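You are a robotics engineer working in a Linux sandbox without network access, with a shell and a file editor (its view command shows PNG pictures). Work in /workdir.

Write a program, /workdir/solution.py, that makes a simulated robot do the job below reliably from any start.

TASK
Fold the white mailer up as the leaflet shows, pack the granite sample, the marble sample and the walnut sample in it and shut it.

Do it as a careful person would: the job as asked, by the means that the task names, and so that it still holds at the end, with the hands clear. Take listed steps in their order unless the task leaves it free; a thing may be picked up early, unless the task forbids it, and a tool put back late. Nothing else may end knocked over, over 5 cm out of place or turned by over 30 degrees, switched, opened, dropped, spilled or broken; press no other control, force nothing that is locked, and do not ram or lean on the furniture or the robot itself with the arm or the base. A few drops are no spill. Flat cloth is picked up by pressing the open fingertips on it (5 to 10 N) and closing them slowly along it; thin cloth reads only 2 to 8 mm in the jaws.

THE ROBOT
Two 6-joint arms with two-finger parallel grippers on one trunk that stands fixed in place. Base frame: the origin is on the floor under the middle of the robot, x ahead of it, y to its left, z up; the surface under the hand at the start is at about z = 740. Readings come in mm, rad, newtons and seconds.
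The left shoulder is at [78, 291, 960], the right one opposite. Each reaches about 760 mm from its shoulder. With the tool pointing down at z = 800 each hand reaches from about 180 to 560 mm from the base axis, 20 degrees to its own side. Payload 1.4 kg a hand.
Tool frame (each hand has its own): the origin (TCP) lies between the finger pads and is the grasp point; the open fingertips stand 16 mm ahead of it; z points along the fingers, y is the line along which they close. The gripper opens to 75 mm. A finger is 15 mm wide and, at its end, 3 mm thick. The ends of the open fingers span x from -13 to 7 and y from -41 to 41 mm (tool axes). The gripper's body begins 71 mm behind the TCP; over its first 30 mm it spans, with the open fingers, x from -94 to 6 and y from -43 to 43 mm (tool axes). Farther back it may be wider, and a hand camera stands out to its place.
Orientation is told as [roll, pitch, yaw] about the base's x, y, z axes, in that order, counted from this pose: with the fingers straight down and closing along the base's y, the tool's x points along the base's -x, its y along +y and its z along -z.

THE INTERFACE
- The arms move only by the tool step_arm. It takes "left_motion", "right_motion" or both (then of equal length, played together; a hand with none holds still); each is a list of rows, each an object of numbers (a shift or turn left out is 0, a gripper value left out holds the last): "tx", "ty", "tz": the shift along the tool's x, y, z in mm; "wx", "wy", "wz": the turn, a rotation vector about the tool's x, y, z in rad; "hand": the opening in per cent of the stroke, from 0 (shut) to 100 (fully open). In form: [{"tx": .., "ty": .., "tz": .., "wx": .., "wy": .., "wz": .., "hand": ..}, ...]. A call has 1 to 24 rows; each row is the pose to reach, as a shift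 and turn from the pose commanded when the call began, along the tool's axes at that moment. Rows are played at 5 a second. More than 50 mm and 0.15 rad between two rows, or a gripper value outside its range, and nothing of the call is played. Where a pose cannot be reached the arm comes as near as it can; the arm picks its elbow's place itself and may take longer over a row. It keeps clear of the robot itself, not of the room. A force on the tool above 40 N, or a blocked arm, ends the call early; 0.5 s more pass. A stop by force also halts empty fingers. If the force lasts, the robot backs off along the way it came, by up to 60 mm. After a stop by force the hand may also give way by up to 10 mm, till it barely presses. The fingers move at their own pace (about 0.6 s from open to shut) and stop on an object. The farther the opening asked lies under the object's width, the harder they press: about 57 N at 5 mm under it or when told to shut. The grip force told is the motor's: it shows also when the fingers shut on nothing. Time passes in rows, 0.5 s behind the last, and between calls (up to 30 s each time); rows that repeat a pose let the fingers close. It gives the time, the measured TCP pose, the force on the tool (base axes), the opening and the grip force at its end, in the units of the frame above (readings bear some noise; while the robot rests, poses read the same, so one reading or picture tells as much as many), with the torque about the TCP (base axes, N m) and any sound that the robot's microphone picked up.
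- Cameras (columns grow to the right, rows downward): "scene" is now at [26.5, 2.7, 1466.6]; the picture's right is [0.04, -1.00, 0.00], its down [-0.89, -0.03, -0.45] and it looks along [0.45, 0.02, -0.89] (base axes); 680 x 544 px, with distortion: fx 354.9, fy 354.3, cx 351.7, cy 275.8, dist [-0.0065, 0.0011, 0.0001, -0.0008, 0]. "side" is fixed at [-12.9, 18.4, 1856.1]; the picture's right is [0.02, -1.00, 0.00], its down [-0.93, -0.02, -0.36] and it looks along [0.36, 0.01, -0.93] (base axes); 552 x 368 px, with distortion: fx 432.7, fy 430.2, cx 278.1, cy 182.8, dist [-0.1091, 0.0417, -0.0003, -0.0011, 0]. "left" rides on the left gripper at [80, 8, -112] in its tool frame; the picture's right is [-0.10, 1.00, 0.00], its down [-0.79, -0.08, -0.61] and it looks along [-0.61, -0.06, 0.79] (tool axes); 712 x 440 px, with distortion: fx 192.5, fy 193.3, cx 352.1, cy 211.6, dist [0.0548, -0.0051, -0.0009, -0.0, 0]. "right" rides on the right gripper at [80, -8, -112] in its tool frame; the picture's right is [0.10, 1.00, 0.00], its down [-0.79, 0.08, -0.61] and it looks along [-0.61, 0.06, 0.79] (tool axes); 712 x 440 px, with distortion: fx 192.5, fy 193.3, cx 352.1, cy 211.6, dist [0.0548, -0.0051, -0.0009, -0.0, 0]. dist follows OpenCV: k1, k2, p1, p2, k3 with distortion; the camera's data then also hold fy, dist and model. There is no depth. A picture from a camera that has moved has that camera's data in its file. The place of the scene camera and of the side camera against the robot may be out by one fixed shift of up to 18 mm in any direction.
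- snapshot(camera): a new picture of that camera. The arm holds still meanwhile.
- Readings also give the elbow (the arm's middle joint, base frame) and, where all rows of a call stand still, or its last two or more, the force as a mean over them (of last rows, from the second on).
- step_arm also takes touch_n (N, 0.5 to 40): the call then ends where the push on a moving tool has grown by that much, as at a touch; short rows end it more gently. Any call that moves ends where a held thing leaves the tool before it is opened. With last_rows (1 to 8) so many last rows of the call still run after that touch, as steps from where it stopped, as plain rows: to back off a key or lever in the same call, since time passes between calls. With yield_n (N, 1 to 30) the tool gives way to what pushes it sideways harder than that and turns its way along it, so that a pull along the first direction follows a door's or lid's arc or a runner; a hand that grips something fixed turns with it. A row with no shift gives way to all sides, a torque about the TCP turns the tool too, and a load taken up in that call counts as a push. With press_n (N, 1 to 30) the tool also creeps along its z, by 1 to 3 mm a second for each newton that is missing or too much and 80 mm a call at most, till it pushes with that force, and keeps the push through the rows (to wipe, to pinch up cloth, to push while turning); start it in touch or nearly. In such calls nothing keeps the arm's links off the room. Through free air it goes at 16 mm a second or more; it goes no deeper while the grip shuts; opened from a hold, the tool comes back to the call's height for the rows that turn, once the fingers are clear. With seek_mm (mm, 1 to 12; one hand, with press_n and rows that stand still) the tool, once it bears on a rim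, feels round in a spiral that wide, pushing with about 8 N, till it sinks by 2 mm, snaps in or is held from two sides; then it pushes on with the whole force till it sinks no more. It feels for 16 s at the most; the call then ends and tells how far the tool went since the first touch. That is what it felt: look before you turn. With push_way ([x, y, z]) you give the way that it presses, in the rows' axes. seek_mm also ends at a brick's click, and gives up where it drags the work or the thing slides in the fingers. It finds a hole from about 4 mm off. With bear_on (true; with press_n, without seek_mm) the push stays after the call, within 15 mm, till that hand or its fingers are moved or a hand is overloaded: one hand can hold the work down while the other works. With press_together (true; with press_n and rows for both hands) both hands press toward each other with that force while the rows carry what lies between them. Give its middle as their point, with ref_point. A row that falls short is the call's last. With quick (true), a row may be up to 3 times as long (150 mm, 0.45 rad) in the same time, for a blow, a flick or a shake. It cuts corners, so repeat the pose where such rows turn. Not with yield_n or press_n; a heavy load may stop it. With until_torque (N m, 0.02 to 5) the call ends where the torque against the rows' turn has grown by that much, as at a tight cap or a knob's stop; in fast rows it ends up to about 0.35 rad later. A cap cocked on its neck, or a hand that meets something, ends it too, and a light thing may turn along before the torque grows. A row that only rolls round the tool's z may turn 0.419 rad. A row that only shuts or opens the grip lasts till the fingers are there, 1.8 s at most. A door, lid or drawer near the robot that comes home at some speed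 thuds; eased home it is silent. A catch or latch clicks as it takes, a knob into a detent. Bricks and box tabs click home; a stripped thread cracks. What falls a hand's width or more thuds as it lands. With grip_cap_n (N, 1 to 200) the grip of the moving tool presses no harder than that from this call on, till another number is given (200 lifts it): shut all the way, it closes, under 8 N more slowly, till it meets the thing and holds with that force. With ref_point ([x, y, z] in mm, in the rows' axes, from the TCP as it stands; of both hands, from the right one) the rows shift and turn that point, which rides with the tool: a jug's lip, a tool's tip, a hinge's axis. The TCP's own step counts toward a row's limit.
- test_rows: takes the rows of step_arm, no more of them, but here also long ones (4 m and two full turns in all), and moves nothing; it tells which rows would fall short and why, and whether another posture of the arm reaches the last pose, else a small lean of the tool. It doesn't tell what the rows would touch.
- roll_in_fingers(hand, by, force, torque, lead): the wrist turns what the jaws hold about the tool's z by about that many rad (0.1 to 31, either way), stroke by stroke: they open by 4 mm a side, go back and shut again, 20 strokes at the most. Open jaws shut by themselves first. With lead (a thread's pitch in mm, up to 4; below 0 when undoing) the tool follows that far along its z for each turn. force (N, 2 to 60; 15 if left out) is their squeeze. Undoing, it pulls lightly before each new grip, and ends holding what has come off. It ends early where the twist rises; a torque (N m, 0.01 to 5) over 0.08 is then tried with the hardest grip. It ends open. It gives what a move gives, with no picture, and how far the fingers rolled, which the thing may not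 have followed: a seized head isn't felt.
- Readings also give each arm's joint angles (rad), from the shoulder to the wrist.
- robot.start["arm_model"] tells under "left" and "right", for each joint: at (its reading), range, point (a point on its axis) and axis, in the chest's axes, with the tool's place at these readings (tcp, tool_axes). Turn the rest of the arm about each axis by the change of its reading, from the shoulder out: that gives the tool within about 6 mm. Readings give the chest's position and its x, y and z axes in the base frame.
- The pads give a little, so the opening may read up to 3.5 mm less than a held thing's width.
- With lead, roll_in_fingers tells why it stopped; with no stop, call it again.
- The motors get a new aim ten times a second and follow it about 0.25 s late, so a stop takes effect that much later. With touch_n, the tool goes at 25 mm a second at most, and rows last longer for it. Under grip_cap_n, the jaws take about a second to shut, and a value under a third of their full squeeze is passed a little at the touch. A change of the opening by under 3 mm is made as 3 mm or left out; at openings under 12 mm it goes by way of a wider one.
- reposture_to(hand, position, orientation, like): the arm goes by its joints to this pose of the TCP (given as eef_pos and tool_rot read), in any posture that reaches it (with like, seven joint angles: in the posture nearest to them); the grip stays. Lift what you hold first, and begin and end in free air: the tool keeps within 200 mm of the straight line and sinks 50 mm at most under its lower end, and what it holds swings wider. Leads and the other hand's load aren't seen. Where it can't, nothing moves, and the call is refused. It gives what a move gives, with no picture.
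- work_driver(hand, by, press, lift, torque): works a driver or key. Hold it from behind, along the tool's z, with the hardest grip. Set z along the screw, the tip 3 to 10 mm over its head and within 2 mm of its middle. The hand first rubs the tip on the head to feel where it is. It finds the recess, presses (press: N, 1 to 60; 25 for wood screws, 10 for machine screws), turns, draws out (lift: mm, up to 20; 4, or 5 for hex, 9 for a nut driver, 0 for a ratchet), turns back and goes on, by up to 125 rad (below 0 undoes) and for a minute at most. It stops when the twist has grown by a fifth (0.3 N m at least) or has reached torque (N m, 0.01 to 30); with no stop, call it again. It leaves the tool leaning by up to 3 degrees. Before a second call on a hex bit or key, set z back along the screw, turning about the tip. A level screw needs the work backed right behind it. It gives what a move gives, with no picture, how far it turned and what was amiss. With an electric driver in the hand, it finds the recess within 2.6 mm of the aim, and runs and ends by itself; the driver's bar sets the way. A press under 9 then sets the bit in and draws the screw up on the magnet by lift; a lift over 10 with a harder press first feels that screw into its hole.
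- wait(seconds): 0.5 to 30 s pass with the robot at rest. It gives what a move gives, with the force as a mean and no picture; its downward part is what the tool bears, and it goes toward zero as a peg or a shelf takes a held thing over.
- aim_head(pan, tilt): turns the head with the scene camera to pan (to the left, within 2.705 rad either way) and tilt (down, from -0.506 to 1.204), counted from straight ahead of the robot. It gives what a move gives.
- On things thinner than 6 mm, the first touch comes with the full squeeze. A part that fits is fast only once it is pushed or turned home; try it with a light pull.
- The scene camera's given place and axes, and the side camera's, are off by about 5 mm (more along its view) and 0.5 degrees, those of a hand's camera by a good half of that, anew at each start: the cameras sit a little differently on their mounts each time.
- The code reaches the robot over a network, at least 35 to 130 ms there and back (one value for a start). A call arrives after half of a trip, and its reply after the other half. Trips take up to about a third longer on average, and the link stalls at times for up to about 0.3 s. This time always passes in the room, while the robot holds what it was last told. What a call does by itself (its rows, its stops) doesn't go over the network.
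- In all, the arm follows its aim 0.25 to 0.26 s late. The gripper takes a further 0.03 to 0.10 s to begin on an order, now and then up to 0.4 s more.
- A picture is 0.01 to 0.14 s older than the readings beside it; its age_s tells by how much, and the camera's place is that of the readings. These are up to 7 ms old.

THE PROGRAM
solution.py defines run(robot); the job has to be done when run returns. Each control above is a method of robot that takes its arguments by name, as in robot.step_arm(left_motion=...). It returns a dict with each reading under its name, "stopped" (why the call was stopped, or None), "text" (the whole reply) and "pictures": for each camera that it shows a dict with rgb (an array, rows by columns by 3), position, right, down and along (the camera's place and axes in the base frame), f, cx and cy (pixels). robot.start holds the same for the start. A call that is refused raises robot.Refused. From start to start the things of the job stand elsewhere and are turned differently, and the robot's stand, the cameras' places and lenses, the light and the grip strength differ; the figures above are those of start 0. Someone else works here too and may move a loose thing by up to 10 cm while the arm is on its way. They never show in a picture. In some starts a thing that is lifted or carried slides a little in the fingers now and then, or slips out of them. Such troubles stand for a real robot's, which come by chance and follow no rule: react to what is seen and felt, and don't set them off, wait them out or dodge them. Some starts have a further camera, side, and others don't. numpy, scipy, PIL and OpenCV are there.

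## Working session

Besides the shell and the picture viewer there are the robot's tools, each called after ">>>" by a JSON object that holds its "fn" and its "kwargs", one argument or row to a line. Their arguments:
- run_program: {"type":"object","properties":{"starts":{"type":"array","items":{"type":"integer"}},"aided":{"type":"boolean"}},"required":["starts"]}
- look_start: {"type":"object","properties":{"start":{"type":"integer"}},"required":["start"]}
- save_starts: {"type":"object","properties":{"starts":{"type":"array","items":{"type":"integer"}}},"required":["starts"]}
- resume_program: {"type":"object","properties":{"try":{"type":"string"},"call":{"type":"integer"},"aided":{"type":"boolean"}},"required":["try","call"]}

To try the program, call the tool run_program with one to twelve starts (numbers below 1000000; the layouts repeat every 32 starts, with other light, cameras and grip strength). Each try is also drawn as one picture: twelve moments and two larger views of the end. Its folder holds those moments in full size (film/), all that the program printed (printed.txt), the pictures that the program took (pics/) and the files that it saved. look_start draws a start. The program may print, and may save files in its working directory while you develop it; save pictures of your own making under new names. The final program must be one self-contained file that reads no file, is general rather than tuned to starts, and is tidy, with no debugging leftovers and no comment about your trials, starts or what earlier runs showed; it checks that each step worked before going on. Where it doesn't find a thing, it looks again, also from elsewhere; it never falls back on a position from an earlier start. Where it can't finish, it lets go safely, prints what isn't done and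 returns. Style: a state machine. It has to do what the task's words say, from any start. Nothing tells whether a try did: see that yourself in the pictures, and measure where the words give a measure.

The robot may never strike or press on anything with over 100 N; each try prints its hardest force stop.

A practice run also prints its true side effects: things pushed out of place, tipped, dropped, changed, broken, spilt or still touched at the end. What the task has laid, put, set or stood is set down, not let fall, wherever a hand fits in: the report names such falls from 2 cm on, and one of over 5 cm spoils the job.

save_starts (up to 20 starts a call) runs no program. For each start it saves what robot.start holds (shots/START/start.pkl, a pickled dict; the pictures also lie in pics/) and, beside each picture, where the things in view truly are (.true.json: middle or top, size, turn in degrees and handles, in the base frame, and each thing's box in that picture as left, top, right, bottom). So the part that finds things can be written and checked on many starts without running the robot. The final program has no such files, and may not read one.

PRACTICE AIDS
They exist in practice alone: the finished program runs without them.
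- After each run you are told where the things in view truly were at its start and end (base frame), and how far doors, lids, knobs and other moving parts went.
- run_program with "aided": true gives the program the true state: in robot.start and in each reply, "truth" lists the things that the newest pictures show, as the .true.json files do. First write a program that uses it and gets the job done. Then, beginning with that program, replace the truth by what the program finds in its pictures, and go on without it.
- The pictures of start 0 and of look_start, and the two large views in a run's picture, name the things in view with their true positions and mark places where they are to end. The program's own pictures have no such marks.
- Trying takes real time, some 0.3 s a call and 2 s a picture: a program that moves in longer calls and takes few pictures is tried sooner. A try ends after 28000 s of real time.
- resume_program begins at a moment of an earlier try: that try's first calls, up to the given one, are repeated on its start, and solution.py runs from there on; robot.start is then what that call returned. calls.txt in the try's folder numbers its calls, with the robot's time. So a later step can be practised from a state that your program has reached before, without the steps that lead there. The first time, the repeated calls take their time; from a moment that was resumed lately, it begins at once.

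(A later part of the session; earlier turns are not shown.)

```bash
cd /workdir; cat dev/lib/a_kin.py dev/lib/b_rig.py
```

```text
import math
import re
from collections import namedtuple

import cv2
import numpy as np
from scipy.ndimage import map_coordinates
from scipy.spatial.transform import Rotation

# ---------------------------------------------------------------- geometry

TABLE = 740.0
EX, EY, EZ = np.eye(3)
DOWN = np.diag([-1.0, 1.0, -1.0])


def vec(*values):
    return np.array(values, float)


def unit(v):
    return v / (np.linalg.norm(v) + 1e-12)


def cross(a, b):
    return np.array([a[1] * b[2] - a[2] * b[1], a[2] * b[0] - a[0] * b[2], a[0] * b[1] - a[1] * b[0]])


def rot(v):
    """Rotation matrix of a rotation vector."""
    return cv2.Rodrigues(np.asarray(v, float))[0]


def rotvec(R):
    return Rotation.from_matrix(R).as_rotvec()


def turn(axis, degrees):
    return rot(axis * math.radians(degrees))


def wrap(degrees):
    return (degrees + 180.0) % 360.0 - 180.0


def sind(degrees):
    return math.sin(math.radians(degrees))


def cosd(degrees):
    return math.cos(math.radians(degrees))


def tool_axes(pointing, camera):
    """Axes of a tool whose fingers point one way and whose camera side faces, as near as it can, another."""
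    z = unit(vec(*pointing))
    x = unit(vec(*camera) - (vec(*camera) @ z) * z)
    return np.array([x, cross(z, x), z]).T


# A fingertip pose, with the opening (mm) and the force (N) that the fingertips are to exert there.
Step = namedtuple("Step", "p R grip push", defaults=(0.0, np.zeros(3)))


def blend(a, b, t):
    """The step a fraction t of the way from step a to step b."""
    return Step(a.p + (b.p - a.p) * t, a.R @ rot(rotvec(a.R.T @ b.R) * t), a.grip + (b.grip - a.grip) * t,
                a.push + (b.push - a.push) * t)


# ---------------------------------------------------------------- arms

JOINT_LOW = vec(-2.583, -1.536, 0.035, -1.536, 0.035, -2.059)
JOINT_HIGH = vec(3.019, 2.059, 3.054, 1.536, 3.107, 2.059)
JOINT_ZERO = vec(0, 0, math.pi / 2, 0, math.pi / 2, 0)
JOINT_POINTS = vec([60, 300, 919], [80, 300, 960], [80, 300, 1224], [325, 300, 1284], [399, 300, 1284],
                   [399, 300, 1284])
LINK_MASSES = vec(0.1, 1.47, 0.98, 0.47, 0.4, 0.75)
STIFFNESS = vec(240, 330, 220, 15, 13.5, 10)
TIP = vec(0.0, 0.0, 16.0)

# Spheres that cover a finger (x, mm behind the tip, radius) and the rest of the hand (x, y, z from the tips, radius).
FINGER_SPHERES = [(0, 5, 9), (-6, 18, 14), (-4, 34, 14), (-22, 34, 14), (-6, 52, 17), (-34, 52, 18), (-10, 72, 21),
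                  (-44, 72, 24), (-74, 72, 22)]
HAND_SPHERES = [(-22, -26, -100, 34), (-22, 26, -100, 34), (-68, -26, -100, 34), (-68, 26, -100, 34),
                (-44, 0, -140, 45), (-44, 0, -185, 50), (20, 0, -140, 16), (50, 0, -138, 16), (80, 0, -132, 30)]

# Spread of the calibration terms: joint offsets, sag, play, base shift and tilt, camera mount.
ARM_SPREAD = np.concatenate([[0.015, 0.02, 0.025, 0.04, 0.03, 0.05], [1e-6, 0.001, 0.001, 0.008, 0.008, 0.01],
                             [1e-6, 0.002, 0.002, 0.003, 0.002, 0.002], [10, 10, 5], [0.008] * 3,
                             [3, 3, 3], [0.006] * 3])


def forward(side, q):
    """TCP place and axes, and the joints' points and axes, at joint angles q."""
    axes = vec([0, 0, -side], [0, 1, 0], [0, 1, 0], [0, 1, 0], [0, 0, side], [-side, 0, 0])
    R, t, points, turned = np.eye(3), np.zeros(3), [], []
    for axis, point, angle in zip(axes, JOINT_POINTS * [1, side, 1], q - JOINT_ZERO):
        points.append(R @ point + t)
        turned.append(R @ axis)
        step = rot(axis * angle)
        t = R @ (point - step @ point) + t
        R = R @ step
    tool = R @ vec([0, 0, 1], [0, 1, 0], [-1, 0, 0])
    return R @ vec(565.3, 300 * side, 1240) + t, tool, np.array(points), np.array(turned)


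def inverse(side, p, R):
    """Joint angles that put the TCP at p with axes R, or None."""
    wrist = p - 166.3 * R[:, 2] - 44 * R[:, 0] - vec(60, 300 * side, 960)
    swing = math.atan2(wrist[1], wrist[0])
    out = vec(math.cos(swing), math.sin(swing), 0)
    normal = vec(-out[1], out[0], 0)
    lean = float(np.clip(R[:, 2] @ normal, -1, 1))
    link = unit(R[:, 2] - lean * normal)
    wrist = wrist - 74 * link
    r, h = wrist @ out - 20, wrist[2]
    upper, lower, crank = 264.0, math.hypot(245, 60), math.atan2(60, 245)
    cosine = (r * r + h * h - upper ** 2 - lower ** 2) / (2 * upper * lower)
    if abs(cosine) > 1:
        return None
    bend = math.acos(cosine)
    rise = math.atan2(h, r) + math.atan2(lower * math.sin(bend), upper + lower * cosine)
    pitch = (rise - bend - crank - math.atan2(link[2], link @ out) + math.pi) % (2 * math.pi) - math.pi
    x0 = cross(normal, link)
    roll = math.atan2(R[:, 0] @ cross(R[:, 2], x0), R[:, 0] @ x0)
    return vec(-side * swing, math.pi / 2 - rise, bend + crank, pitch, math.pi / 2 + side * math.asin(lean),
               -side * roll)


def joint_room(q):
    """How far (rad) the nearest joint is from its limit."""
    return -1.0 if q is None else float(min((q - JOINT_LOW).min(), (JOINT_HIGH - q).min()))


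def body_room(side, q):
    """How far (mm) the hand is from the robot's platform and from the arm's own column."""
    p, R, points, _ = forward(side, q)
    parts = np.vstack([p + vec([0, 0, 0], [-30, 0, -45], [80, 8 * side, -112], [-44, 0, -90]) @ R.T, points[3]])
    over = np.maximum(np.abs(parts) - [157, 450, 853], 0)
    over[:, 0] *= parts[:, 0] > 0
    beside = parts - [60, 300 * side, 998]
    beside[:, 2] = np.maximum(beside[:, 2], 0)
    return min((np.linalg.norm(over, axis=1) - [17, 30, 24, 57, 45]).min(),
               (np.linalg.norm(beside, axis=1) - [77, 90, 81, 103, 94]).min())


def gravity_torques(side, q):
    p, R, points, axes = forward(side, q)
    centres = np.array([points[0], (points[1] + points[2]) / 2, (points[2] + points[3]) / 2,
                        (points[3] + points[4]) / 2, points[4] + 20 * R[:, 2], p + R @ vec(-35, 0, -90)])
    mass = np.cumsum(LINK_MASSES[::-1])[::-1]
    lever = np.cumsum((centres * LINK_MASSES[:, None])[::-1], 0)[::-1] - points * mass[:, None]
    return 9.81e-3 * (lever[:, 0] * axes[:, 1] - lever[:, 1] * axes[:, 0])


class Arm:
    """One arm: its calibration, its commanded pose and its last readings. Poses are those of the fingertips."""

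    def __init__(self, name):
        self.name = name
        self.side = 1 if name == "left" else -1
        self.base = vec(60, 300 * self.side, TABLE)
        self.terms = np.zeros(len(ARM_SPREAD))
        self.trim = np.zeros(3)
        self.command = self.read = self.joints = self.force = self.gap = self.aim = None

    def take(self, reply):
        angles = Rotation.from_euler("xyz", reply[self.name + "_tool_rot"])
        self.read = vec(*reply[self.name + "_eef_pos"]), angles.as_matrix() @ DOWN
        self.joints = np.delete(vec(*reply[self.name + "_joint angles"]), 2)
        self.force = vec(*reply[self.name + "_contact_force"])
        self.gap = reply[self.name + "_finger_gap"]

    def true_tcp(self, q, terms=None):
        c = self.terms if terms is None else terms
        torque = gravity_torques(self.side, q)
        p, R, points, _ = forward(self.side, q + c[:6] + c[6:12] * torque + c[12:18] * np.tanh(torque / 0.05))
        tilt = rot(c[21:24])
        return points[0] + tilt @ (p - points[0]) + c[18:21], tilt @ R

    def pose(self):
        """Where the fingertips truly are."""
        p, R = self.true_tcp(self.joints)
        p = p + self.read[0] - forward(self.side, self.joints)[0]
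        return Step(p + R @ TIP, R, self.gap)

    def spheres(self):
        """Centres and radii of spheres that cover the arm; the last three cover its camera."""
        tips, points = self.pose(), forward(self.side, self.joints)[2]
        fingers = [(x, way * (self.gap / 2 + r / 3), -back, r) for x, back, r in FINGER_SPHERES for way in (-1, 1)]
        hand = np.array(fingers + HAND_SPHERES)
        along = np.linspace(0, 1, 6)[:, None]
        links = np.vstack([points[1] + (points[2] - points[1]) * along, points[2] + (points[3] - points[2]) * along,
                           points[4]])
        return np.vstack([links, tips.p + hand[:, :3] @ tips.R.T]), np.concatenate([np.full(13, 54.0), hand[:, 3]])

    def solve(self, step):
        """The joint angles to command for a step, or None."""
        goal = step.p - step.R @ TIP
        p, R = goal, step.R
        q = inverse(self.side, p, R)
        for _ in range(2):
            if q is None:
                return None
            at, turned = self.true_tcp(q)
            p, R = p + goal - at, step.R @ turned.T @ R
            q = inverse(self.side, p, R)
        if q is not None and step.push.any():
            _, _, points, axes = forward(self.side, q)
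            q = q + np.cross(axes, step.p - points) @ step.push / 1000 / STIFFNESS
        return q

    def reaches(self, step, margin=0.06):
        q = self.solve(step)
        return joint_room(q) > margin and q[2] > 0.55 and body_room(self.side, q) > 8

    def leaned(self, step):
        """The step, with the fingers leaning outward as far as the reach calls for."""
        axis = cross(unit((step.p - self.base) * [1, 1, 0]), EZ)
        for degrees in range(0, 46, 3):
            tried = step._replace(R=turn(axis, degrees) @ step.R)
            if self.reaches(tried):
                return tried
        return step

    def resync(self):
        grip = self.gap if self.aim is None else self.aim.grip
        self.command, self.aim, self.trim = self.read, self.pose()._replace(grip=grip), np.zeros(3)


# ---------------------------------------------------------------- motion

class Trouble(Exception):
    """A step of the job did not work."""


class Rig:
    """Both arms, moved through true fingertip poses."""

    def __init__(self, robot):
        self.robot = robot
        self.carrying = False
        self.head_terms = np.zeros(6)
        self.left, self.right = self.arms = Arm("left"), Arm("right")
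        self.take(robot.start)
        for arm in self.arms:
            arm.resync()

    def take(self, reply):
        self.reply = reply
        for arm in self.arms:
            arm.take(reply)

    def other(self, arm):
        return self.left if arm is self.right else self.right

    def move(self, *jobs, speed=25.0, **options):
        """Moves arms along straight lines through their steps, at so many mm a row. False if it was stopped."""
        plans = []
        for arm, way in jobs:
            at, steps = arm.aim, []
            for step in way if isinstance(way, list) else [way]:
                count = max(np.linalg.norm(step.p - at.p) / speed, np.linalg.norm(rotvec(at.R.T @ step.R)) / 0.11,
                            np.linalg.norm(step.push - at.push) / 5, 1)
                count = math.ceil(count - 1e-6)
                steps += [blend(at, step, i / count) for i in range(1, count + 1)]
                at = step
            plans.append((arm, [(step, arm.solve(step._replace(p=step.p + arm.trim))) for step in steps]))
        return self.play(plans, options)

    def swing(self, *jobs):
        """Moves arms by their joints through free air, each through its steps."""
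        plans = []
        for arm, way in jobs:
            arm.trim = np.zeros(3)
            at, rows = inverse(arm.side, *arm.command), []
            at = arm.joints if at is None else at
            for step in way if isinstance(way, list) else [way]:
                q = arm.solve(step)
                if q is None:
                    raise Trouble(f"the {arm.name} hand can't reach {step.p.round()}")
                count = math.ceil(max(np.abs(q - at)[:3].sum() / 0.1, np.abs(q - at).sum() / 0.2, 1))
                rows += [(step, at + (q - at) * i / count) for i in range(1, count + 1)]
                at = q
            plans.append((arm, rows))
        return self.play(plans, {})

    def play(self, plans, options):
        """Plays rows of (step, joint angles). A call that ends because card slid off the fingers is taken up again."""
        plans = [(arm, self.spaced(arm, rows)) for arm, rows in plans]
        length = max(len(rows) for _, rows in plans)
        plans = [(arm, rows + rows[-1:] * (length - len(rows))) for arm, rows in plans]
        for first in range(0, length, 24):
            motion = {}
            for arm, rows in plans:
                p0, R0 = arm.command
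                motion[arm.name + "_motion"] = [
                    dict(zip(("tx", "ty", "tz", "wx", "wy", "wz", "hand"),
                             map(float, (*R0.T @ (p - p0), *rotvec(R0.T @ R), np.clip(step.grip / 0.75, 0, 100)))))
                    for step, p, R in rows[first:first + 24]]
            self.take(self.robot.step_arm(**motion, **options))
            halted = self.reply["stopped"] or "short" in self.reply["text"]
            for arm, rows in plans:
                step, p, R = rows[first:first + 24][-1]
                arm.aim, arm.command = step, (p, R)
                if halted:
                    arm.resync()
            lost = re.search(r"row (\d+).*held thing left", self.reply["text"])
            if lost and not self.carrying:
                done = min(first + int(lost[1]), length - 1)
                return self.play([(arm, [(step, inverse(arm.side, p, R)) for step, p, R in rows[done:]])
                                  for arm, rows in plans], options)
            if halted and "touch_n" in options and self.reply["stopped"]:
                return False
            if halted:
                raise Trouble("a move ended early: " + str(self.reply["stopped"] or "out of reach"))
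        return True

    @staticmethod
    def spaced(arm, rows):
        """TCP poses for the rows' joint angles, with more rows put in where one would be too long."""
        out, at = [], Step(*arm.command)
        for step, q in rows:
            if joint_room(q) < 0.004:
                raise Trouble(f"the {arm.name} hand can't reach {step.p.round()}")
            to = Step(*forward(arm.side, q)[:2])
            count = math.ceil(max(np.linalg.norm(to.p - at.p) / 45, np.linalg.norm(rotvec(at.R.T @ to.R)) / 0.14, 0.5))
            out += [(step, *blend(at, to, i / count)[:2]) for i in range(1, count + 1)]
            at = to
        return out

    def settle(self, *arms, tolerance=0.8):
        """Takes out what the soft joints leave of the way, in free air."""
        for _ in range(3):
            errors = [(arm, arm.aim.p - arm.pose().p) for arm in arms]
            errors = [(arm, error) for arm, error in errors if np.linalg.norm(error) > tolerance]
            if not errors:
                return
            for arm, error in errors:
                arm.trim = np.clip(arm.trim + 0.9 * error, -8, 8)
            self.move(*[(arm, arm.aim) for arm, _ in errors])

    def anchor(self, arm):
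        """Makes the commanded pose known again, in free air."""
        reply = self.reply
        place, angles = reply[arm.name + "_eef_pos"], reply[arm.name + "_tool_rot"]
        arm.resync()
        self.take(self.robot.reposture_to(hand=arm.name, position=place, orientation=angles,
                                          like=reply[arm.name + "_joint angles"]))

    def picture(self, arm=None):
        camera = arm.name if arm else "scene"
        return Picture(self.robot.snapshot(camera=camera)["pictures"][camera], self, arm)

    def wait(self, seconds):
        self.take(self.robot.wait(seconds=seconds))
```

```bash
cd /workdir; cat dev/lib/c_box.py dev/lib/d_see.py dev/lib/x_dev.py; cat dev/mk.sh
```

```text
# ---------------------------------------------------------------- the mailer

# The mailer's own axes: X along the front wall to the right, Y toward the lid, Z up; the origin is under the floor's
# middle. A panel is (parent, a point of its crease, the way it extends from there, its outline), all of the flat blank.
def mirrored(points, sx=-1, sy=1):
    return [(x * sx, y * sy) for x, y in points]


def both_halves(half):
    return half + mirrored(half)[::-1]


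EAR = [(105, 63.5), (108, 63.5), (160, 65), (163.7, 69), (163.7, 106.8), (138.7, 120.6), (105, 123)]
WING = [(97, 127.4), (100.1, 127.6), (114.5, 132.2), (129.2, 144.4), (142, 161.3), (152, 178.4), (152.1, 219.1),
        (97, 238.4)]
PANELS = {
    "floor": (None, (0, 0), (0, 1), both_halves([(108.3, -61.5), (108.3, 61.5)])),
    "front": ("floor", (0, -61.5), (0, -1), both_halves([(105, -61.5), (105, -124.7), (10, -124.8), (7, -118), (2, -115)])),
    "back": ("floor", (0, 61.5), (0, 1), both_halves([(105, 61.5), (105, 124.5)])),
    "lid": ("back", (0, 124.5), (0, 1), both_halves([(98.5, 124.5), (98.5, 244.3)])),
    "tuck": ("lid", (0, 244.3), (0, 1), both_halves([(93, 244.3), (93, 284.8), (86.7, 295.7), (75.5, 301.9)])),
}
for sx, end in ((-1, "left "), (1, "right ")):
    PANELS.update({
        end + "front ear": ("front", (105 * sx, 0), (sx, 0), mirrored(EAR, sx, -1)),
        end + "back ear": ("back", (105 * sx, 0), (sx, 0), mirrored(EAR, sx)),
        end + "wing": ("lid", (97 * sx, 0), (sx, 0), mirrored(WING, sx)),
        end + "outer": ("floor", (108.3 * sx, 0), (sx, 0),
                        mirrored([(108.3, -62), (171.3, -63), (171.3, 63), (108.3, 62)], sx)),
        end + "top": (end + "outer", (171.3 * sx, 0), (sx, 0),
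                      mirrored([(171.3, -61), (178, -59.1), (178, 59.1), (171.3, 61)], sx)),
        end + "inner": (end + "top", (178 * sx, 0), (sx, 0),
                        mirrored([(178, -59.1), (241.3, -56), (241.3, 56), (178, 59.1)], sx)),
    })


NAMES = list(PANELS)
CREASES = np.array([(*PANELS[name][1], 1.5) for name in NAMES])
CREASE_AXES = np.array([(PANELS[name][2][1], -PANELS[name][2][0], 0.0) for name in NAMES])


def rides_on(name, other):
    return name is not None and (name == other or rides_on(PANELS[name][0], other))


RIDES_ON = np.array([[rides_on(name, other) for other in NAMES] for name in NAMES])
PANEL_MAP = np.full((900, 1000), -1, np.int32)
for index, name in enumerate(NAMES):
    corners = np.round((np.array(PANELS[name][3]) + [250, 135]) * 2).astype(np.int32)
    cv2.fillPoly(PANEL_MAP, [corners], index)


def panel_at(flat):
    """The index of the panel at points of the flat blank, or -1."""
    cells = np.clip((flat[..., :2] + [250, 135]) * 2 + 0.5, 0, [999, 899]).astype(int)
    return PANEL_MAP[cells[..., 1], cells[..., 0]]


def panel_edges(spacing=6.0):
    """Points along all panels' edges: the panel, the place, the outward way, and whether the card is cut there."""
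    rows = []
    for index, name in enumerate(NAMES):
        corners = np.array([(x, y, 1.5) for x, y in PANELS[name][3]])
        for a, b in zip(corners, np.roll(corners, -1, 0)):
            count = int(np.linalg.norm(b - a) / spacing - 0.3)
            for k in range(count):
                p, out = a + (b - a) * (k + 0.5) / count, cross(unit(b - a), EZ)
                out = out if panel_at(p - 2 * out) == index else -out
                other = int(panel_at(p + 1.2 * out))
                crease = other >= 0 and (PANELS[name][0] == NAMES[other] or PANELS[NAMES[other]][0] == name)
                if not (abs(p[0]) > 240 and 19 < abs(p[1]) < 46):
                    rows.append((index, p, out, not crease))
    return [np.array(column) for column in zip(*rows)]


EDGE_PANEL, EDGE_PLACE, EDGE_OUT, EDGE_CUT = panel_edges()


class Mailer:
    """Where the mailer lies (x, y, yaw in degrees) and how far each crease is folded (degrees)."""

    def __init__(self, x, y, yaw, folds=()):
        self.pose = vec(x, y, yaw)
        self.folds = {name: 0.0 for name in NAMES} | dict(folds)

    @property
    def origin(self):
        return vec(*self.pose[:2], TABLE)

    @property
    def axes(self):
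        return turn(EZ, self.pose[2])

    def at(self, X, Y, Z):
        return self.origin + self.axes @ vec(X, Y, Z)

    def local(self, p):
        return (p - self.origin) @ self.axes

    def changed(self, folds=()):
        return Mailer(*self.pose, self.folds | dict(folds))

    def frames(self):
        """For each panel, the rotation and shift that take its points from the flat blank to the base frame."""
        turns, shifts = [self.axes], [self.origin]
        for name, crease, axis in list(zip(NAMES, CREASES, CREASE_AXES))[1:]:
            parent, fold = NAMES.index(PANELS[name][0]), turn(axis, self.folds[name])
            turns.append(turns[parent] @ fold)
            shifts.append(turns[parent] @ (crease - fold @ crease) + shifts[parent])
        return np.array(turns), np.array(shifts)

    def points(self, name, flat):
        """Base-frame places of points (X, Y, Z of the flat blank) on a panel."""
        turns, shifts = self.frames()
        return np.asarray(flat, float) @ turns[NAMES.index(name)].T + shifts[NAMES.index(name)]

    def distance_from(self, other):
        """The farthest that a corner of the floor lies from where the other mailer has it."""
        return max(np.linalg.norm(self.at(X, Y, 0) - other.at(X, Y, 0)) for X in (-108, 108) for Y in (-61, 61))


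class Hand:
    """An arm's steps in the mailer's axes, with X counted toward the arm's own side."""

    def __init__(self, arm, mailer):
        self.arm, self.mailer, self.end = arm, mailer, arm.name + " "
        self.axes = mailer.axes * [-arm.side, 1, 1]

    def __call__(self, place, pointing, camera, grip=0.0, push=(0, 0, 0)):
        R = tool_axes(self.axes @ pointing, self.axes @ camera)
        return self.arm.leaned(Step(self.mailer.origin + self.axes @ place, R, grip, self.axes @ push))

    def local(self, p):
        return (p - self.mailer.origin) @ self.axes


# ---------------------------------------------------------------- pictures

HEAD_SPREAD = vec(12, 12, 12, 0.01, 0.01, 0.01)


class Picture:
    """A picture, with its camera where the calibration puts it."""

    def __init__(self, data, rig, arm=None):
        self.rgb, self.arm = np.ascontiguousarray(data["rgb"]), arm
        self.focus, self.centre = vec(data["f"], data.get("fy", data["f"])), vec(data["cx"], data["cy"])
        self.lens = vec(*data.get("dist", [0.0] * 5))
        self.given = vec(*data["position"]), vec(data["right"], data["down"], data["along"]).T
        self.terms, self.spread = (arm.terms, ARM_SPREAD) if arm else (rig.head_terms, HEAD_SPREAD)
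        self.joints = arm.joints if arm else None
        spheres = [[part[:-3] if other is arm else part for part in other.spheres()] for other in rig.arms]
        self.spheres = [np.concatenate(parts) for parts in zip(*spheres)]
        logs = cv2.GaussianBlur(np.log(self.rgb.astype(np.float32) + 8), (0, 0), 0.7)
        self.white, self.bright = 1.3 * logs[..., 2] - logs[..., 0], logs[..., 2]
        self.place, self.axes = self.camera()

    def camera(self):
        place, axes = self.given
        if not self.arm:
            return place + self.terms[:3], axes @ rot(self.terms[3:])
        p, R = forward(self.arm.side, self.joints)[:2]
        true_p, true_R = self.arm.true_tcp(self.joints)
        return true_p + true_R @ ((place - p) @ R + self.terms[24:27]), true_R @ rot(self.terms[27:]) @ R.T @ axes

    def project(self, points):
        d = (points - self.place) @ self.axes
        depth = np.maximum(d[..., 2], 1)
        x, y = d[..., 0] / depth, d[..., 1] / depth
        k1, k2, p1, p2, k3 = self.lens
        r2 = np.minimum(x * x + y * y, 6)
        grow = 1 + r2 * (k1 + r2 * (k2 + r2 * k3))
        bent = np.stack([x * grow + 2 * p1 * x * y + p2 * (r2 + 2 * x * x),
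                         y * grow + p1 * (r2 + 2 * y * y) + 2 * p2 * x * y], -1)
        return bent * self.focus + self.centre

    def framed(self, points):
        pixels = self.project(points)
        inside = (pixels > 3).all(-1) & (pixels < vec(*self.rgb.shape[1::-1]) - 4).all(-1)
        return inside & ((points - self.place) @ self.axes[:, 2] > 30)

    def shows(self, points):
        """Which points are in the picture and not behind an arm."""
        rays = points - self.place
        lengths = np.linalg.norm(rays, axis=-1, keepdims=True)
        centres, radii = self.spheres[0] - self.place, self.spheres[1]
        along = rays / lengths @ centres.T
        behind = ((centres ** 2).sum(1) - along ** 2 < radii ** 2) & (along > 0) & (along < lengths)
        return self.framed(points) & ~behind.any(-1)

    def look_up(self, image, pixels):
        return map_coordinates(image, [pixels[..., 1], pixels[..., 0]], order=1, mode="nearest")

    def from_above(self, image, points):
        """An image resampled at a grid of base-frame points."""
        pixels = self.project(points).astype(np.float32)
        return cv2.remap(image, pixels[..., 0], pixels[..., 1], cv2.INTER_LINEAR, borderMode=cv2.BORDER_REPLICATE)

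    def across(self, points, outward, along):
        """For edge points: their pixels, the edge's normal there, and the pixels gained along it for each mm moved."""
        pixels = self.project(points)
        slopes = np.stack([self.project(points + 0.1 * axis) - pixels for axis in np.eye(3)], -1) * 10
        way = np.einsum("nij,nj->ni", slopes, along)
        normals = way[:, ::-1] * [1, -1] / (np.linalg.norm(way, axis=1, keepdims=True) + 1e-9)
        gains = np.einsum("ni,nij->nj", normals, slopes)
        signs = np.sign((gains * outward).sum(1))[:, None]
        return pixels, normals * signs, gains * signs


def card_depth(frames, eye, points):
    """For each panel and point: how far along the way from the eye to that point the panel lies (1 at the point)."""
    turns, shifts = frames
    eyes = np.einsum("kij,ki->kj", turns, eye - shifts)
    rays = (points - eye) @ turns
    depth = (1.5 - eyes[:, 2:]) / np.where(np.abs(rays[..., 2]) < 1e-6, 1e-6, rays[..., 2])
    met = panel_at(eyes[:, None] + depth[..., None] * rays) == np.arange(len(NAMES))[:, None]
    return np.where(met & (depth > 0), depth, np.inf)


class Edges:
    """The mailer's edges that a picture should show: white against the bench, or a dark cut in front of more card."""

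    def __init__(self, picture, mailer, chosen=slice(None)):
        self.picture, self.frames = picture, mailer.frames()
        panels, cut, eye = EDGE_PANEL[chosen], EDGE_CUT[chosen], picture.place
        turns = self.frames[0][panels]
        middle = np.einsum("nij,nj->ni", turns, EDGE_PLACE[chosen]) + self.frames[1][panels]
        out, up = np.einsum("nij,nj->ni", turns, EDGE_OUT[chosen]), turns[:, :, 2]
        along, distance = np.cross(up, out), np.linalg.norm(middle - eye, axis=1)
        ray, pixel = (middle - eye) / distance[:, None], distance / picture.focus[0]
        aside = np.cross(ray, along)
        aside *= (np.sign((aside * out).sum(1)) / (np.linalg.norm(aside, axis=1) + 1e-9))[:, None]
        facing, band = -(ray * up).sum(1), -3 * (ray * out).sum(1) / pixel

        depth = card_depth(self.frames, eye, middle)
        depth[panels, np.arange(len(panels))] = np.inf
        probe = aside * (1.5 + 1.6 * pixel)[:, None]
        inner, outer = (card_depth(self.frames, eye, middle + way * probe).min(0) for way in (-1, 1))
        clear = (np.minimum(depth.min(0), outer + 0.02) > 1 - 1.5 / distance) & picture.shows(middle)
        step = np.isfinite(inner) & ~np.isfinite(outer) & (np.abs(facing) > 0.2)
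        ridge = np.isfinite(inner) & np.isfinite(outer) & cut & (band > 0.5)
        rim = np.where(cut[:, None], up * np.sign(facing)[:, None], aside) * 1.5

        keep = clear & (step | ridge)
        self.panels, self.ridge, self.band = panels[keep], ridge[keep], band[keep]
        self.points = (middle + rim * step[:, None])[keep]
        self.pixels, self.normals, self.gains = picture.across(self.points, aside[keep], along[keep])

    def responses(self, reach):
        """Offsets (pixels) across the edges, and how much like its edge the picture looks at each."""
        offsets = np.arange(-reach, reach + 0.01, 0.5)
        pixels = self.pixels[:, None] + offsets[:, None] * self.normals[:, None]
        picture, found = self.picture, np.zeros(pixels.shape[:2])
        at, apart = pixels[~self.ridge], self.normals[~self.ridge, None] * 1.2
        found[~self.ridge] = picture.look_up(picture.white, at - apart) - picture.look_up(picture.white, at + apart)
        at, apart = pixels[self.ridge], (self.normals * (self.band / 2 + 1.4)[:, None])[self.ridge, None]
        sides = np.minimum(picture.look_up(picture.bright, at - apart), picture.look_up(picture.bright, at + apart))
        found[self.ridge] = sides - picture.look_up(picture.bright, at)
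        return offsets, found

    def measure(self, reach):
        """How far (pixels) each edge lies from where it should, and whether it was found."""
        offsets, found = self.responses(reach + 0.5)
        peaks = (found[:, 1:-1] >= found[:, :-2]) & (found[:, 1:-1] > found[:, 2:])
        worth = np.minimum(found, 0.22 + 0.15 * found)[:, 1:-1] * peaks * np.exp(-0.4 * (offsets[1:-1] / reach) ** 2)
        best, rows = worth.argmax(1) + 1, np.arange(len(found))
        before, top, after = (found[rows, best + k] for k in (-1, 0, 1))
        finer = 0.25 * (before - after) / np.minimum(before - 2 * top + after, -1e-6)
        return offsets[best] + np.clip(finer, -0.5, 0.5), (worth.max(1, initial=0) > 0) & (top > 0.06)

    def slopes(self, mailer, folds):
        """Pixels gained across each edge for the mailer's pose and folds, and for the camera's place and turn."""
        turns, shifts = self.frames
        columns = [self.gains[:, 0], self.gains[:, 1],
                   np.radians(np.cross(self.points - mailer.origin, self.gains)[:, 2])]
        for k in map(NAMES.index, folds):
            lever = np.cross(self.points - turns[k] @ CREASES[k] - shifts[k], self.gains)
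            columns.append(np.radians(lever @ turns[k] @ CREASE_AXES[k]) * RIDES_ON[self.panels, k])
        camera = np.hstack([self.gains, np.cross(self.points - self.picture.place, self.gains)])
        return np.array(columns).T, -camera


def fit(pictures, mailer, folds, spread, camera_spread, reaches):
    """Moves the mailer, the named folds and the cameras till the edges lie on those in the pictures.

    The spreads tell how far each may be off. Gives the fit's information matrix."""
    size = 3 + len(folds)
    prior = np.diag(np.concatenate([spread, np.tile(camera_spread, len(pictures))]) ** -2.0)
    moved = np.zeros(len(prior))
    for reach in reaches:
        rows, offsets = [], []
        for n, picture in enumerate(pictures):
            edges = Edges(picture, mailer)
            offset, found = edges.measure(reach)
            row = np.zeros((len(found), len(prior)))
            row[:, :size], row[:, size + 6 * n:size + 6 * n + 6] = edges.slopes(mailer, folds)
            rows.append(row[found])
            offsets.append(offset[found])
        rows, offsets, change = np.vstack(rows), np.concatenate(offsets), np.zeros(len(prior))
        for k in range(6):
            width = max(0.6, reach / (2 + k))
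            weights = 1 / (1 + ((offsets - rows @ change) / width) ** 2) ** 2 / max(1, width) ** 2
            information = rows.T @ (rows * weights[:, None]) + prior
            change = np.linalg.solve(information, rows.T @ (weights * offsets) - prior @ moved)
        moved += change
        mailer.pose += change[:3]
        for name, degrees in zip(folds, change[3:size]):
            mailer.folds[name] += degrees
        for picture, own in zip(pictures, change[size:].reshape(-1, 6)):
            picture.place, picture.axes = picture.place + own[:3], rot(own[3:]) @ picture.axes
    return information


def support(pictures, mailer, chosen=slice(None), reach=1.5):
    """How many of the mailer's edge points are found where they should be, and how many should be seen."""
    found = [Edges(picture, mailer, chosen).measure(reach)[1] for picture in pictures]
    return sum(hits.sum() for hits in found), sum(len(hits) for hits in found)


def table_grid(xs, ys, z=TABLE):
    return np.stack([*np.meshgrid(xs, ys, indexing="ij"), np.full((len(xs), len(ys)), z)], -1)


def search_mailer(picture, mailer, yaws):
    """Mailers, folded like this one, that best match the white shape in a picture from the head; the best first."""
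    xs, ys, half = np.arange(-150, 1100, 5.0), np.arange(-750, 750, 5.0), 76
    grid = table_grid(xs, ys)
    white = picture.from_above(cv2.GaussianBlur(picture.white, (0, 0), 0.7), grid)
    seen = picture.shows(grid).astype(np.float32)
    slopes = [cv2.Sobel(white, cv2.CV_32F, *order, scale=0.25) for order in ((0, 1), (1, 0))]
    scale = cv2.erode(seen, np.ones((3, 3))) / (np.hypot(*slopes) + 0.12)
    slopes, matches = [slope * scale for slope in slopes], []
    around = np.arange(-half, half + 1) * 5.0
    for yaw in yaws:
        tried = Mailer(*mailer.pose[:2], yaw, mailer.folds)
        patch = table_grid(around + tried.pose[0], around + tried.pose[1]).reshape(-1, 3)
        shape = np.isfinite(card_depth(tried.frames(), picture.place, patch).min(0)).reshape(2 * half + 1, -1)
        shape = cv2.GaussianBlur(shape.astype(np.float32), (0, 0), 0.9)
        score = sum(cv2.matchTemplate(slope, cv2.Sobel(shape, cv2.CV_32F, *order), cv2.TM_CCORR)
                    for slope, order in zip(slopes, ((0, 1), (1, 0))))
        i, j = np.unravel_index(score.argmax(), score.shape)
        matches.append((score[i, j], Mailer(xs[i + half], ys[j + half], yaw, mailer.folds)))
    return [match for _, match in sorted(matches, key=lambda pair: -pair[0])]


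# ---------------------------------------------------------------- calibration

class Calibration:
    """Finds the errors of the arms and cameras from pictures of the flat blank."""

    def __init__(self):
        self.sightings = []

    def add(self, picture, blank):
        """Takes in a picture, if the blank's edges are well found in it."""
        known = sum(other.terms is picture.terms for other, *_ in self.sightings)
        tries = [np.zeros(3)] + [way * axis for axis in np.eye(3) * 0.05 for way in (-1, 1)] * (known < 3)
        for nudge in tries:
            picture.place, picture.axes = picture.camera()
            picture.axes = picture.axes @ rot(nudge)
            spread = vec(15, 15, 15, 0.07, 0.07, 0.07)
            information = fit([picture], blank.changed(), [], [1e-3] * 3, spread, (24, 16, 10, 6, 4, 2.5, 2, 2)[-8 if known < 3 else -6:])
            found, expected = support([picture], blank)
            if found > max(60, 0.7 * expected):
                noise = np.linalg.inv(information[3:, 3:]) + np.diag([0.5 ** 2] * 3 + [0.002 ** 2] * 3)
                seen = blank.local(picture.place), blank.axes.T @ picture.axes
                sighting = picture, blank, seen, np.linalg.cholesky(np.linalg.inv(noise)).T
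                self.sightings.append((*sighting, self.slopes(*sighting)))
                self.solve()
                return True
        return False

    @staticmethod
    def misfit(picture, blank, seen, weights):
        place, axes = picture.camera()
        return weights @ np.concatenate([place - blank.at(*seen[0]), rotvec(axes @ (blank.axes @ seen[1]).T)])

    def slopes(self, picture, blank, *rest):
        """The arrays of unknowns that bear on a sighting, their spreads, and its misfit's slopes for them."""
        now, blocks = self.misfit(picture, blank, *rest), []
        for values, spread in ((picture.terms, picture.spread), (blank.pose, vec(1e3, 1e3, 1e3))):
            columns = []
            for k, step in enumerate(np.minimum(spread / 100, 0.05)):
                values[k] += step
                columns.append((self.misfit(picture, blank, *rest) - now) / step)
                values[k] -= step
            blocks.append((values, spread, np.array(columns).T))
        return blocks

    def solve(self):
        blocks = {id(values): (values, spread) for *_, own in self.sightings for values, spread, _ in own}
        starts = dict(zip(blocks, np.cumsum([0] + [len(values) for values, _ in blocks.values()])))
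        spread = np.concatenate([spread for _, spread in blocks.values()])
        for k in range(4):
            normal = np.eye(len(spread))
            pull = np.concatenate([values for values, _ in blocks.values()]) / spread * (spread < 1e3)
            for *sighting, own in self.sightings:
                misfit, row = self.misfit(*sighting), np.zeros((6, len(spread)))
                for values, scale, slopes in own:
                    row[:, starts[id(values)]:starts[id(values)] + len(values)] = slopes * scale
                weight = 1 / (1 + misfit @ misfit / 30) if k else 1
                normal += weight * row.T @ row
                pull += weight * row.T @ misfit
            change = np.linalg.solve(normal, -pull) * spread
            for key, (values, _) in blocks.items():
                values += change[starts[key]:starts[key] + len(values)]

import pickle, time
np.set_printoptions(precision=1,suppress=True,linewidth=170)
NAMES={'front wall':'front','back wall':'back','lid':'lid','tuck flap':'tuck'}
for e in('left ','right '): NAMES.update({e+'front ear':e+'front ear',e+'back ear':e+'back ear',e+'outer wall':e+'outer',e+'wall top':e+'top',e+'inner wall':e+'inner',e+'lid wing':e+'wing'})
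def short(n): return ''.join(w[0] for w in n.split()) if ' ' in n else n
def say(*a):
    if not OFF: print(*a)
OFF=False; QUIET=("ear","outer","top","inner")
class Dev(Rig):
    def __init__(s,robot):
        s.log=[]; s.n=0; s.folds={}; s.off=getattr(robot,'offline',None) is True; super().__init__(robot); globals()['OFF']=s.off
    def take(s,r):
        super().take(r)
        if r is not s.robot.start:
            s.n+=1
            extra=[l for l in r['text'].split('\n') if l.strip() and (':' not in l or not l.startswith(('left_','right_','left joints','right joints','clock','chest','head','stops so')))]
            if extra: print('   [%d]'%s.n,str(extra)[:230])
    def snap(s,cam,label=''):
        r=s.robot.snapshot(camera=cam); s.n+=1; c=dict(r['pictures'][cam]); d=dict(c); d['png']=cv2.imencode('.png',d.pop('rgb')[:,:,::-1])[1]
        s.truth=r.get('truth') or []; s.T={t['name'][13:]:t for t in s.truth if t['name'].startswith('white mailer')}
        s.seen={NAMES[k]:t['now'] for k,t in s.T.items() if k in NAMES}; s.folds.update(s.seen)
        s.log.append(dict(cam=cam,pic=d,n=s.n,label=label,truth=s.truth,folds=dict(s.folds),read={k:v for k,v in s.reply.items() if k not in('pictures','truth')},terms={a.name:a.terms for a in s.arms},command={a.name:a.command for a in s.arms}))
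        return c
    def save(s):
        if not s.off: pickle.dump(s.log,open('log.pkl','wb'))
    def expect(s,box,**folds):
        box.folds.update({k.replace('_',' '):v for k,v in folds.items()})
        if s.off: s.robot.box=box
    def tell(s,label,hand=None,cam='scene',**folds):
        if hand: s.expect(hand.mailer,**folds)
        if s.off: return s.robot.report(label,s.arms)
        s.snap(cam,label); m=s.T.get('',{}); t=f"{hand.local(hand.arm.pose().p)} F{hand.arm.force@hand.axes}" if hand else ''
        print(f'[{s.n}]',label,t,'|',*(m.get('centre') or []),m.get('yaw'),m.get('tilt') or '','|',' '.join(f"{short(k)}={v:.0f}" for k,v in s.seen.items() if abs(v)>1.5 and not(abs(v-90)<2.6 and k.split()[-1] in QUIET)))
    def truebox(s,cam='scene'):
        if s.off: return s.robot.box
        s.snap(cam,'box'); T=s.T; m=T['']; yaw=m['yaw']; ref={'front wall':(0,-61.5),'back wall':(0,61.5),'left outer wall':(-108.3,0),'right outer wall':(108.3,0)}
        A=np.array([(0,0)]+[ref[k] for k in ref if k in T]); P=np.array([m['centre'][:2]]+[T[k]['pivot'][:2] for k in ref if k in T])
        if len(A)>3:
            a=A-A.mean(0);b=P-P.mean(0); yaw=yaw+wrap(math.degrees(math.atan2((a[:,0]*b[:,1]-a[:,1]*b[:,0]).sum(),(a*b).sum()))-yaw)/2
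        o=P.mean(0)-turn(EZ,yaw)[:2,:2]@A.mean(0); print(f'[{s.n}] box',o,round(yaw,1),' '.join(f"{short(k)}={v:.0f}" for k,v in s.folds.items() if abs(v)>1.5))
        return Mailer(*o,yaw,s.folds)
def setup(robot,st=None):
    rig=Dev(robot)
    if st is None:
        c=[t for t in robot.start['truth'] if t['name']=='white mailer'][0]['centre']
        st=min(CAL,key=lambda k:np.hypot(*(np.array(CAL[k]['o'][:2])-c[:2])))
    for a in rig.arms: a.terms=np.array(CAL[st][a.name]); a.resync()
    return rig
#!/bin/bash
cd /workdir/dev; cat lib/[a-w]_*.py lib/x_dev.py lib/x_cal.py "$@" > ../solution.py; python3 -m py_compile ../solution.py
```

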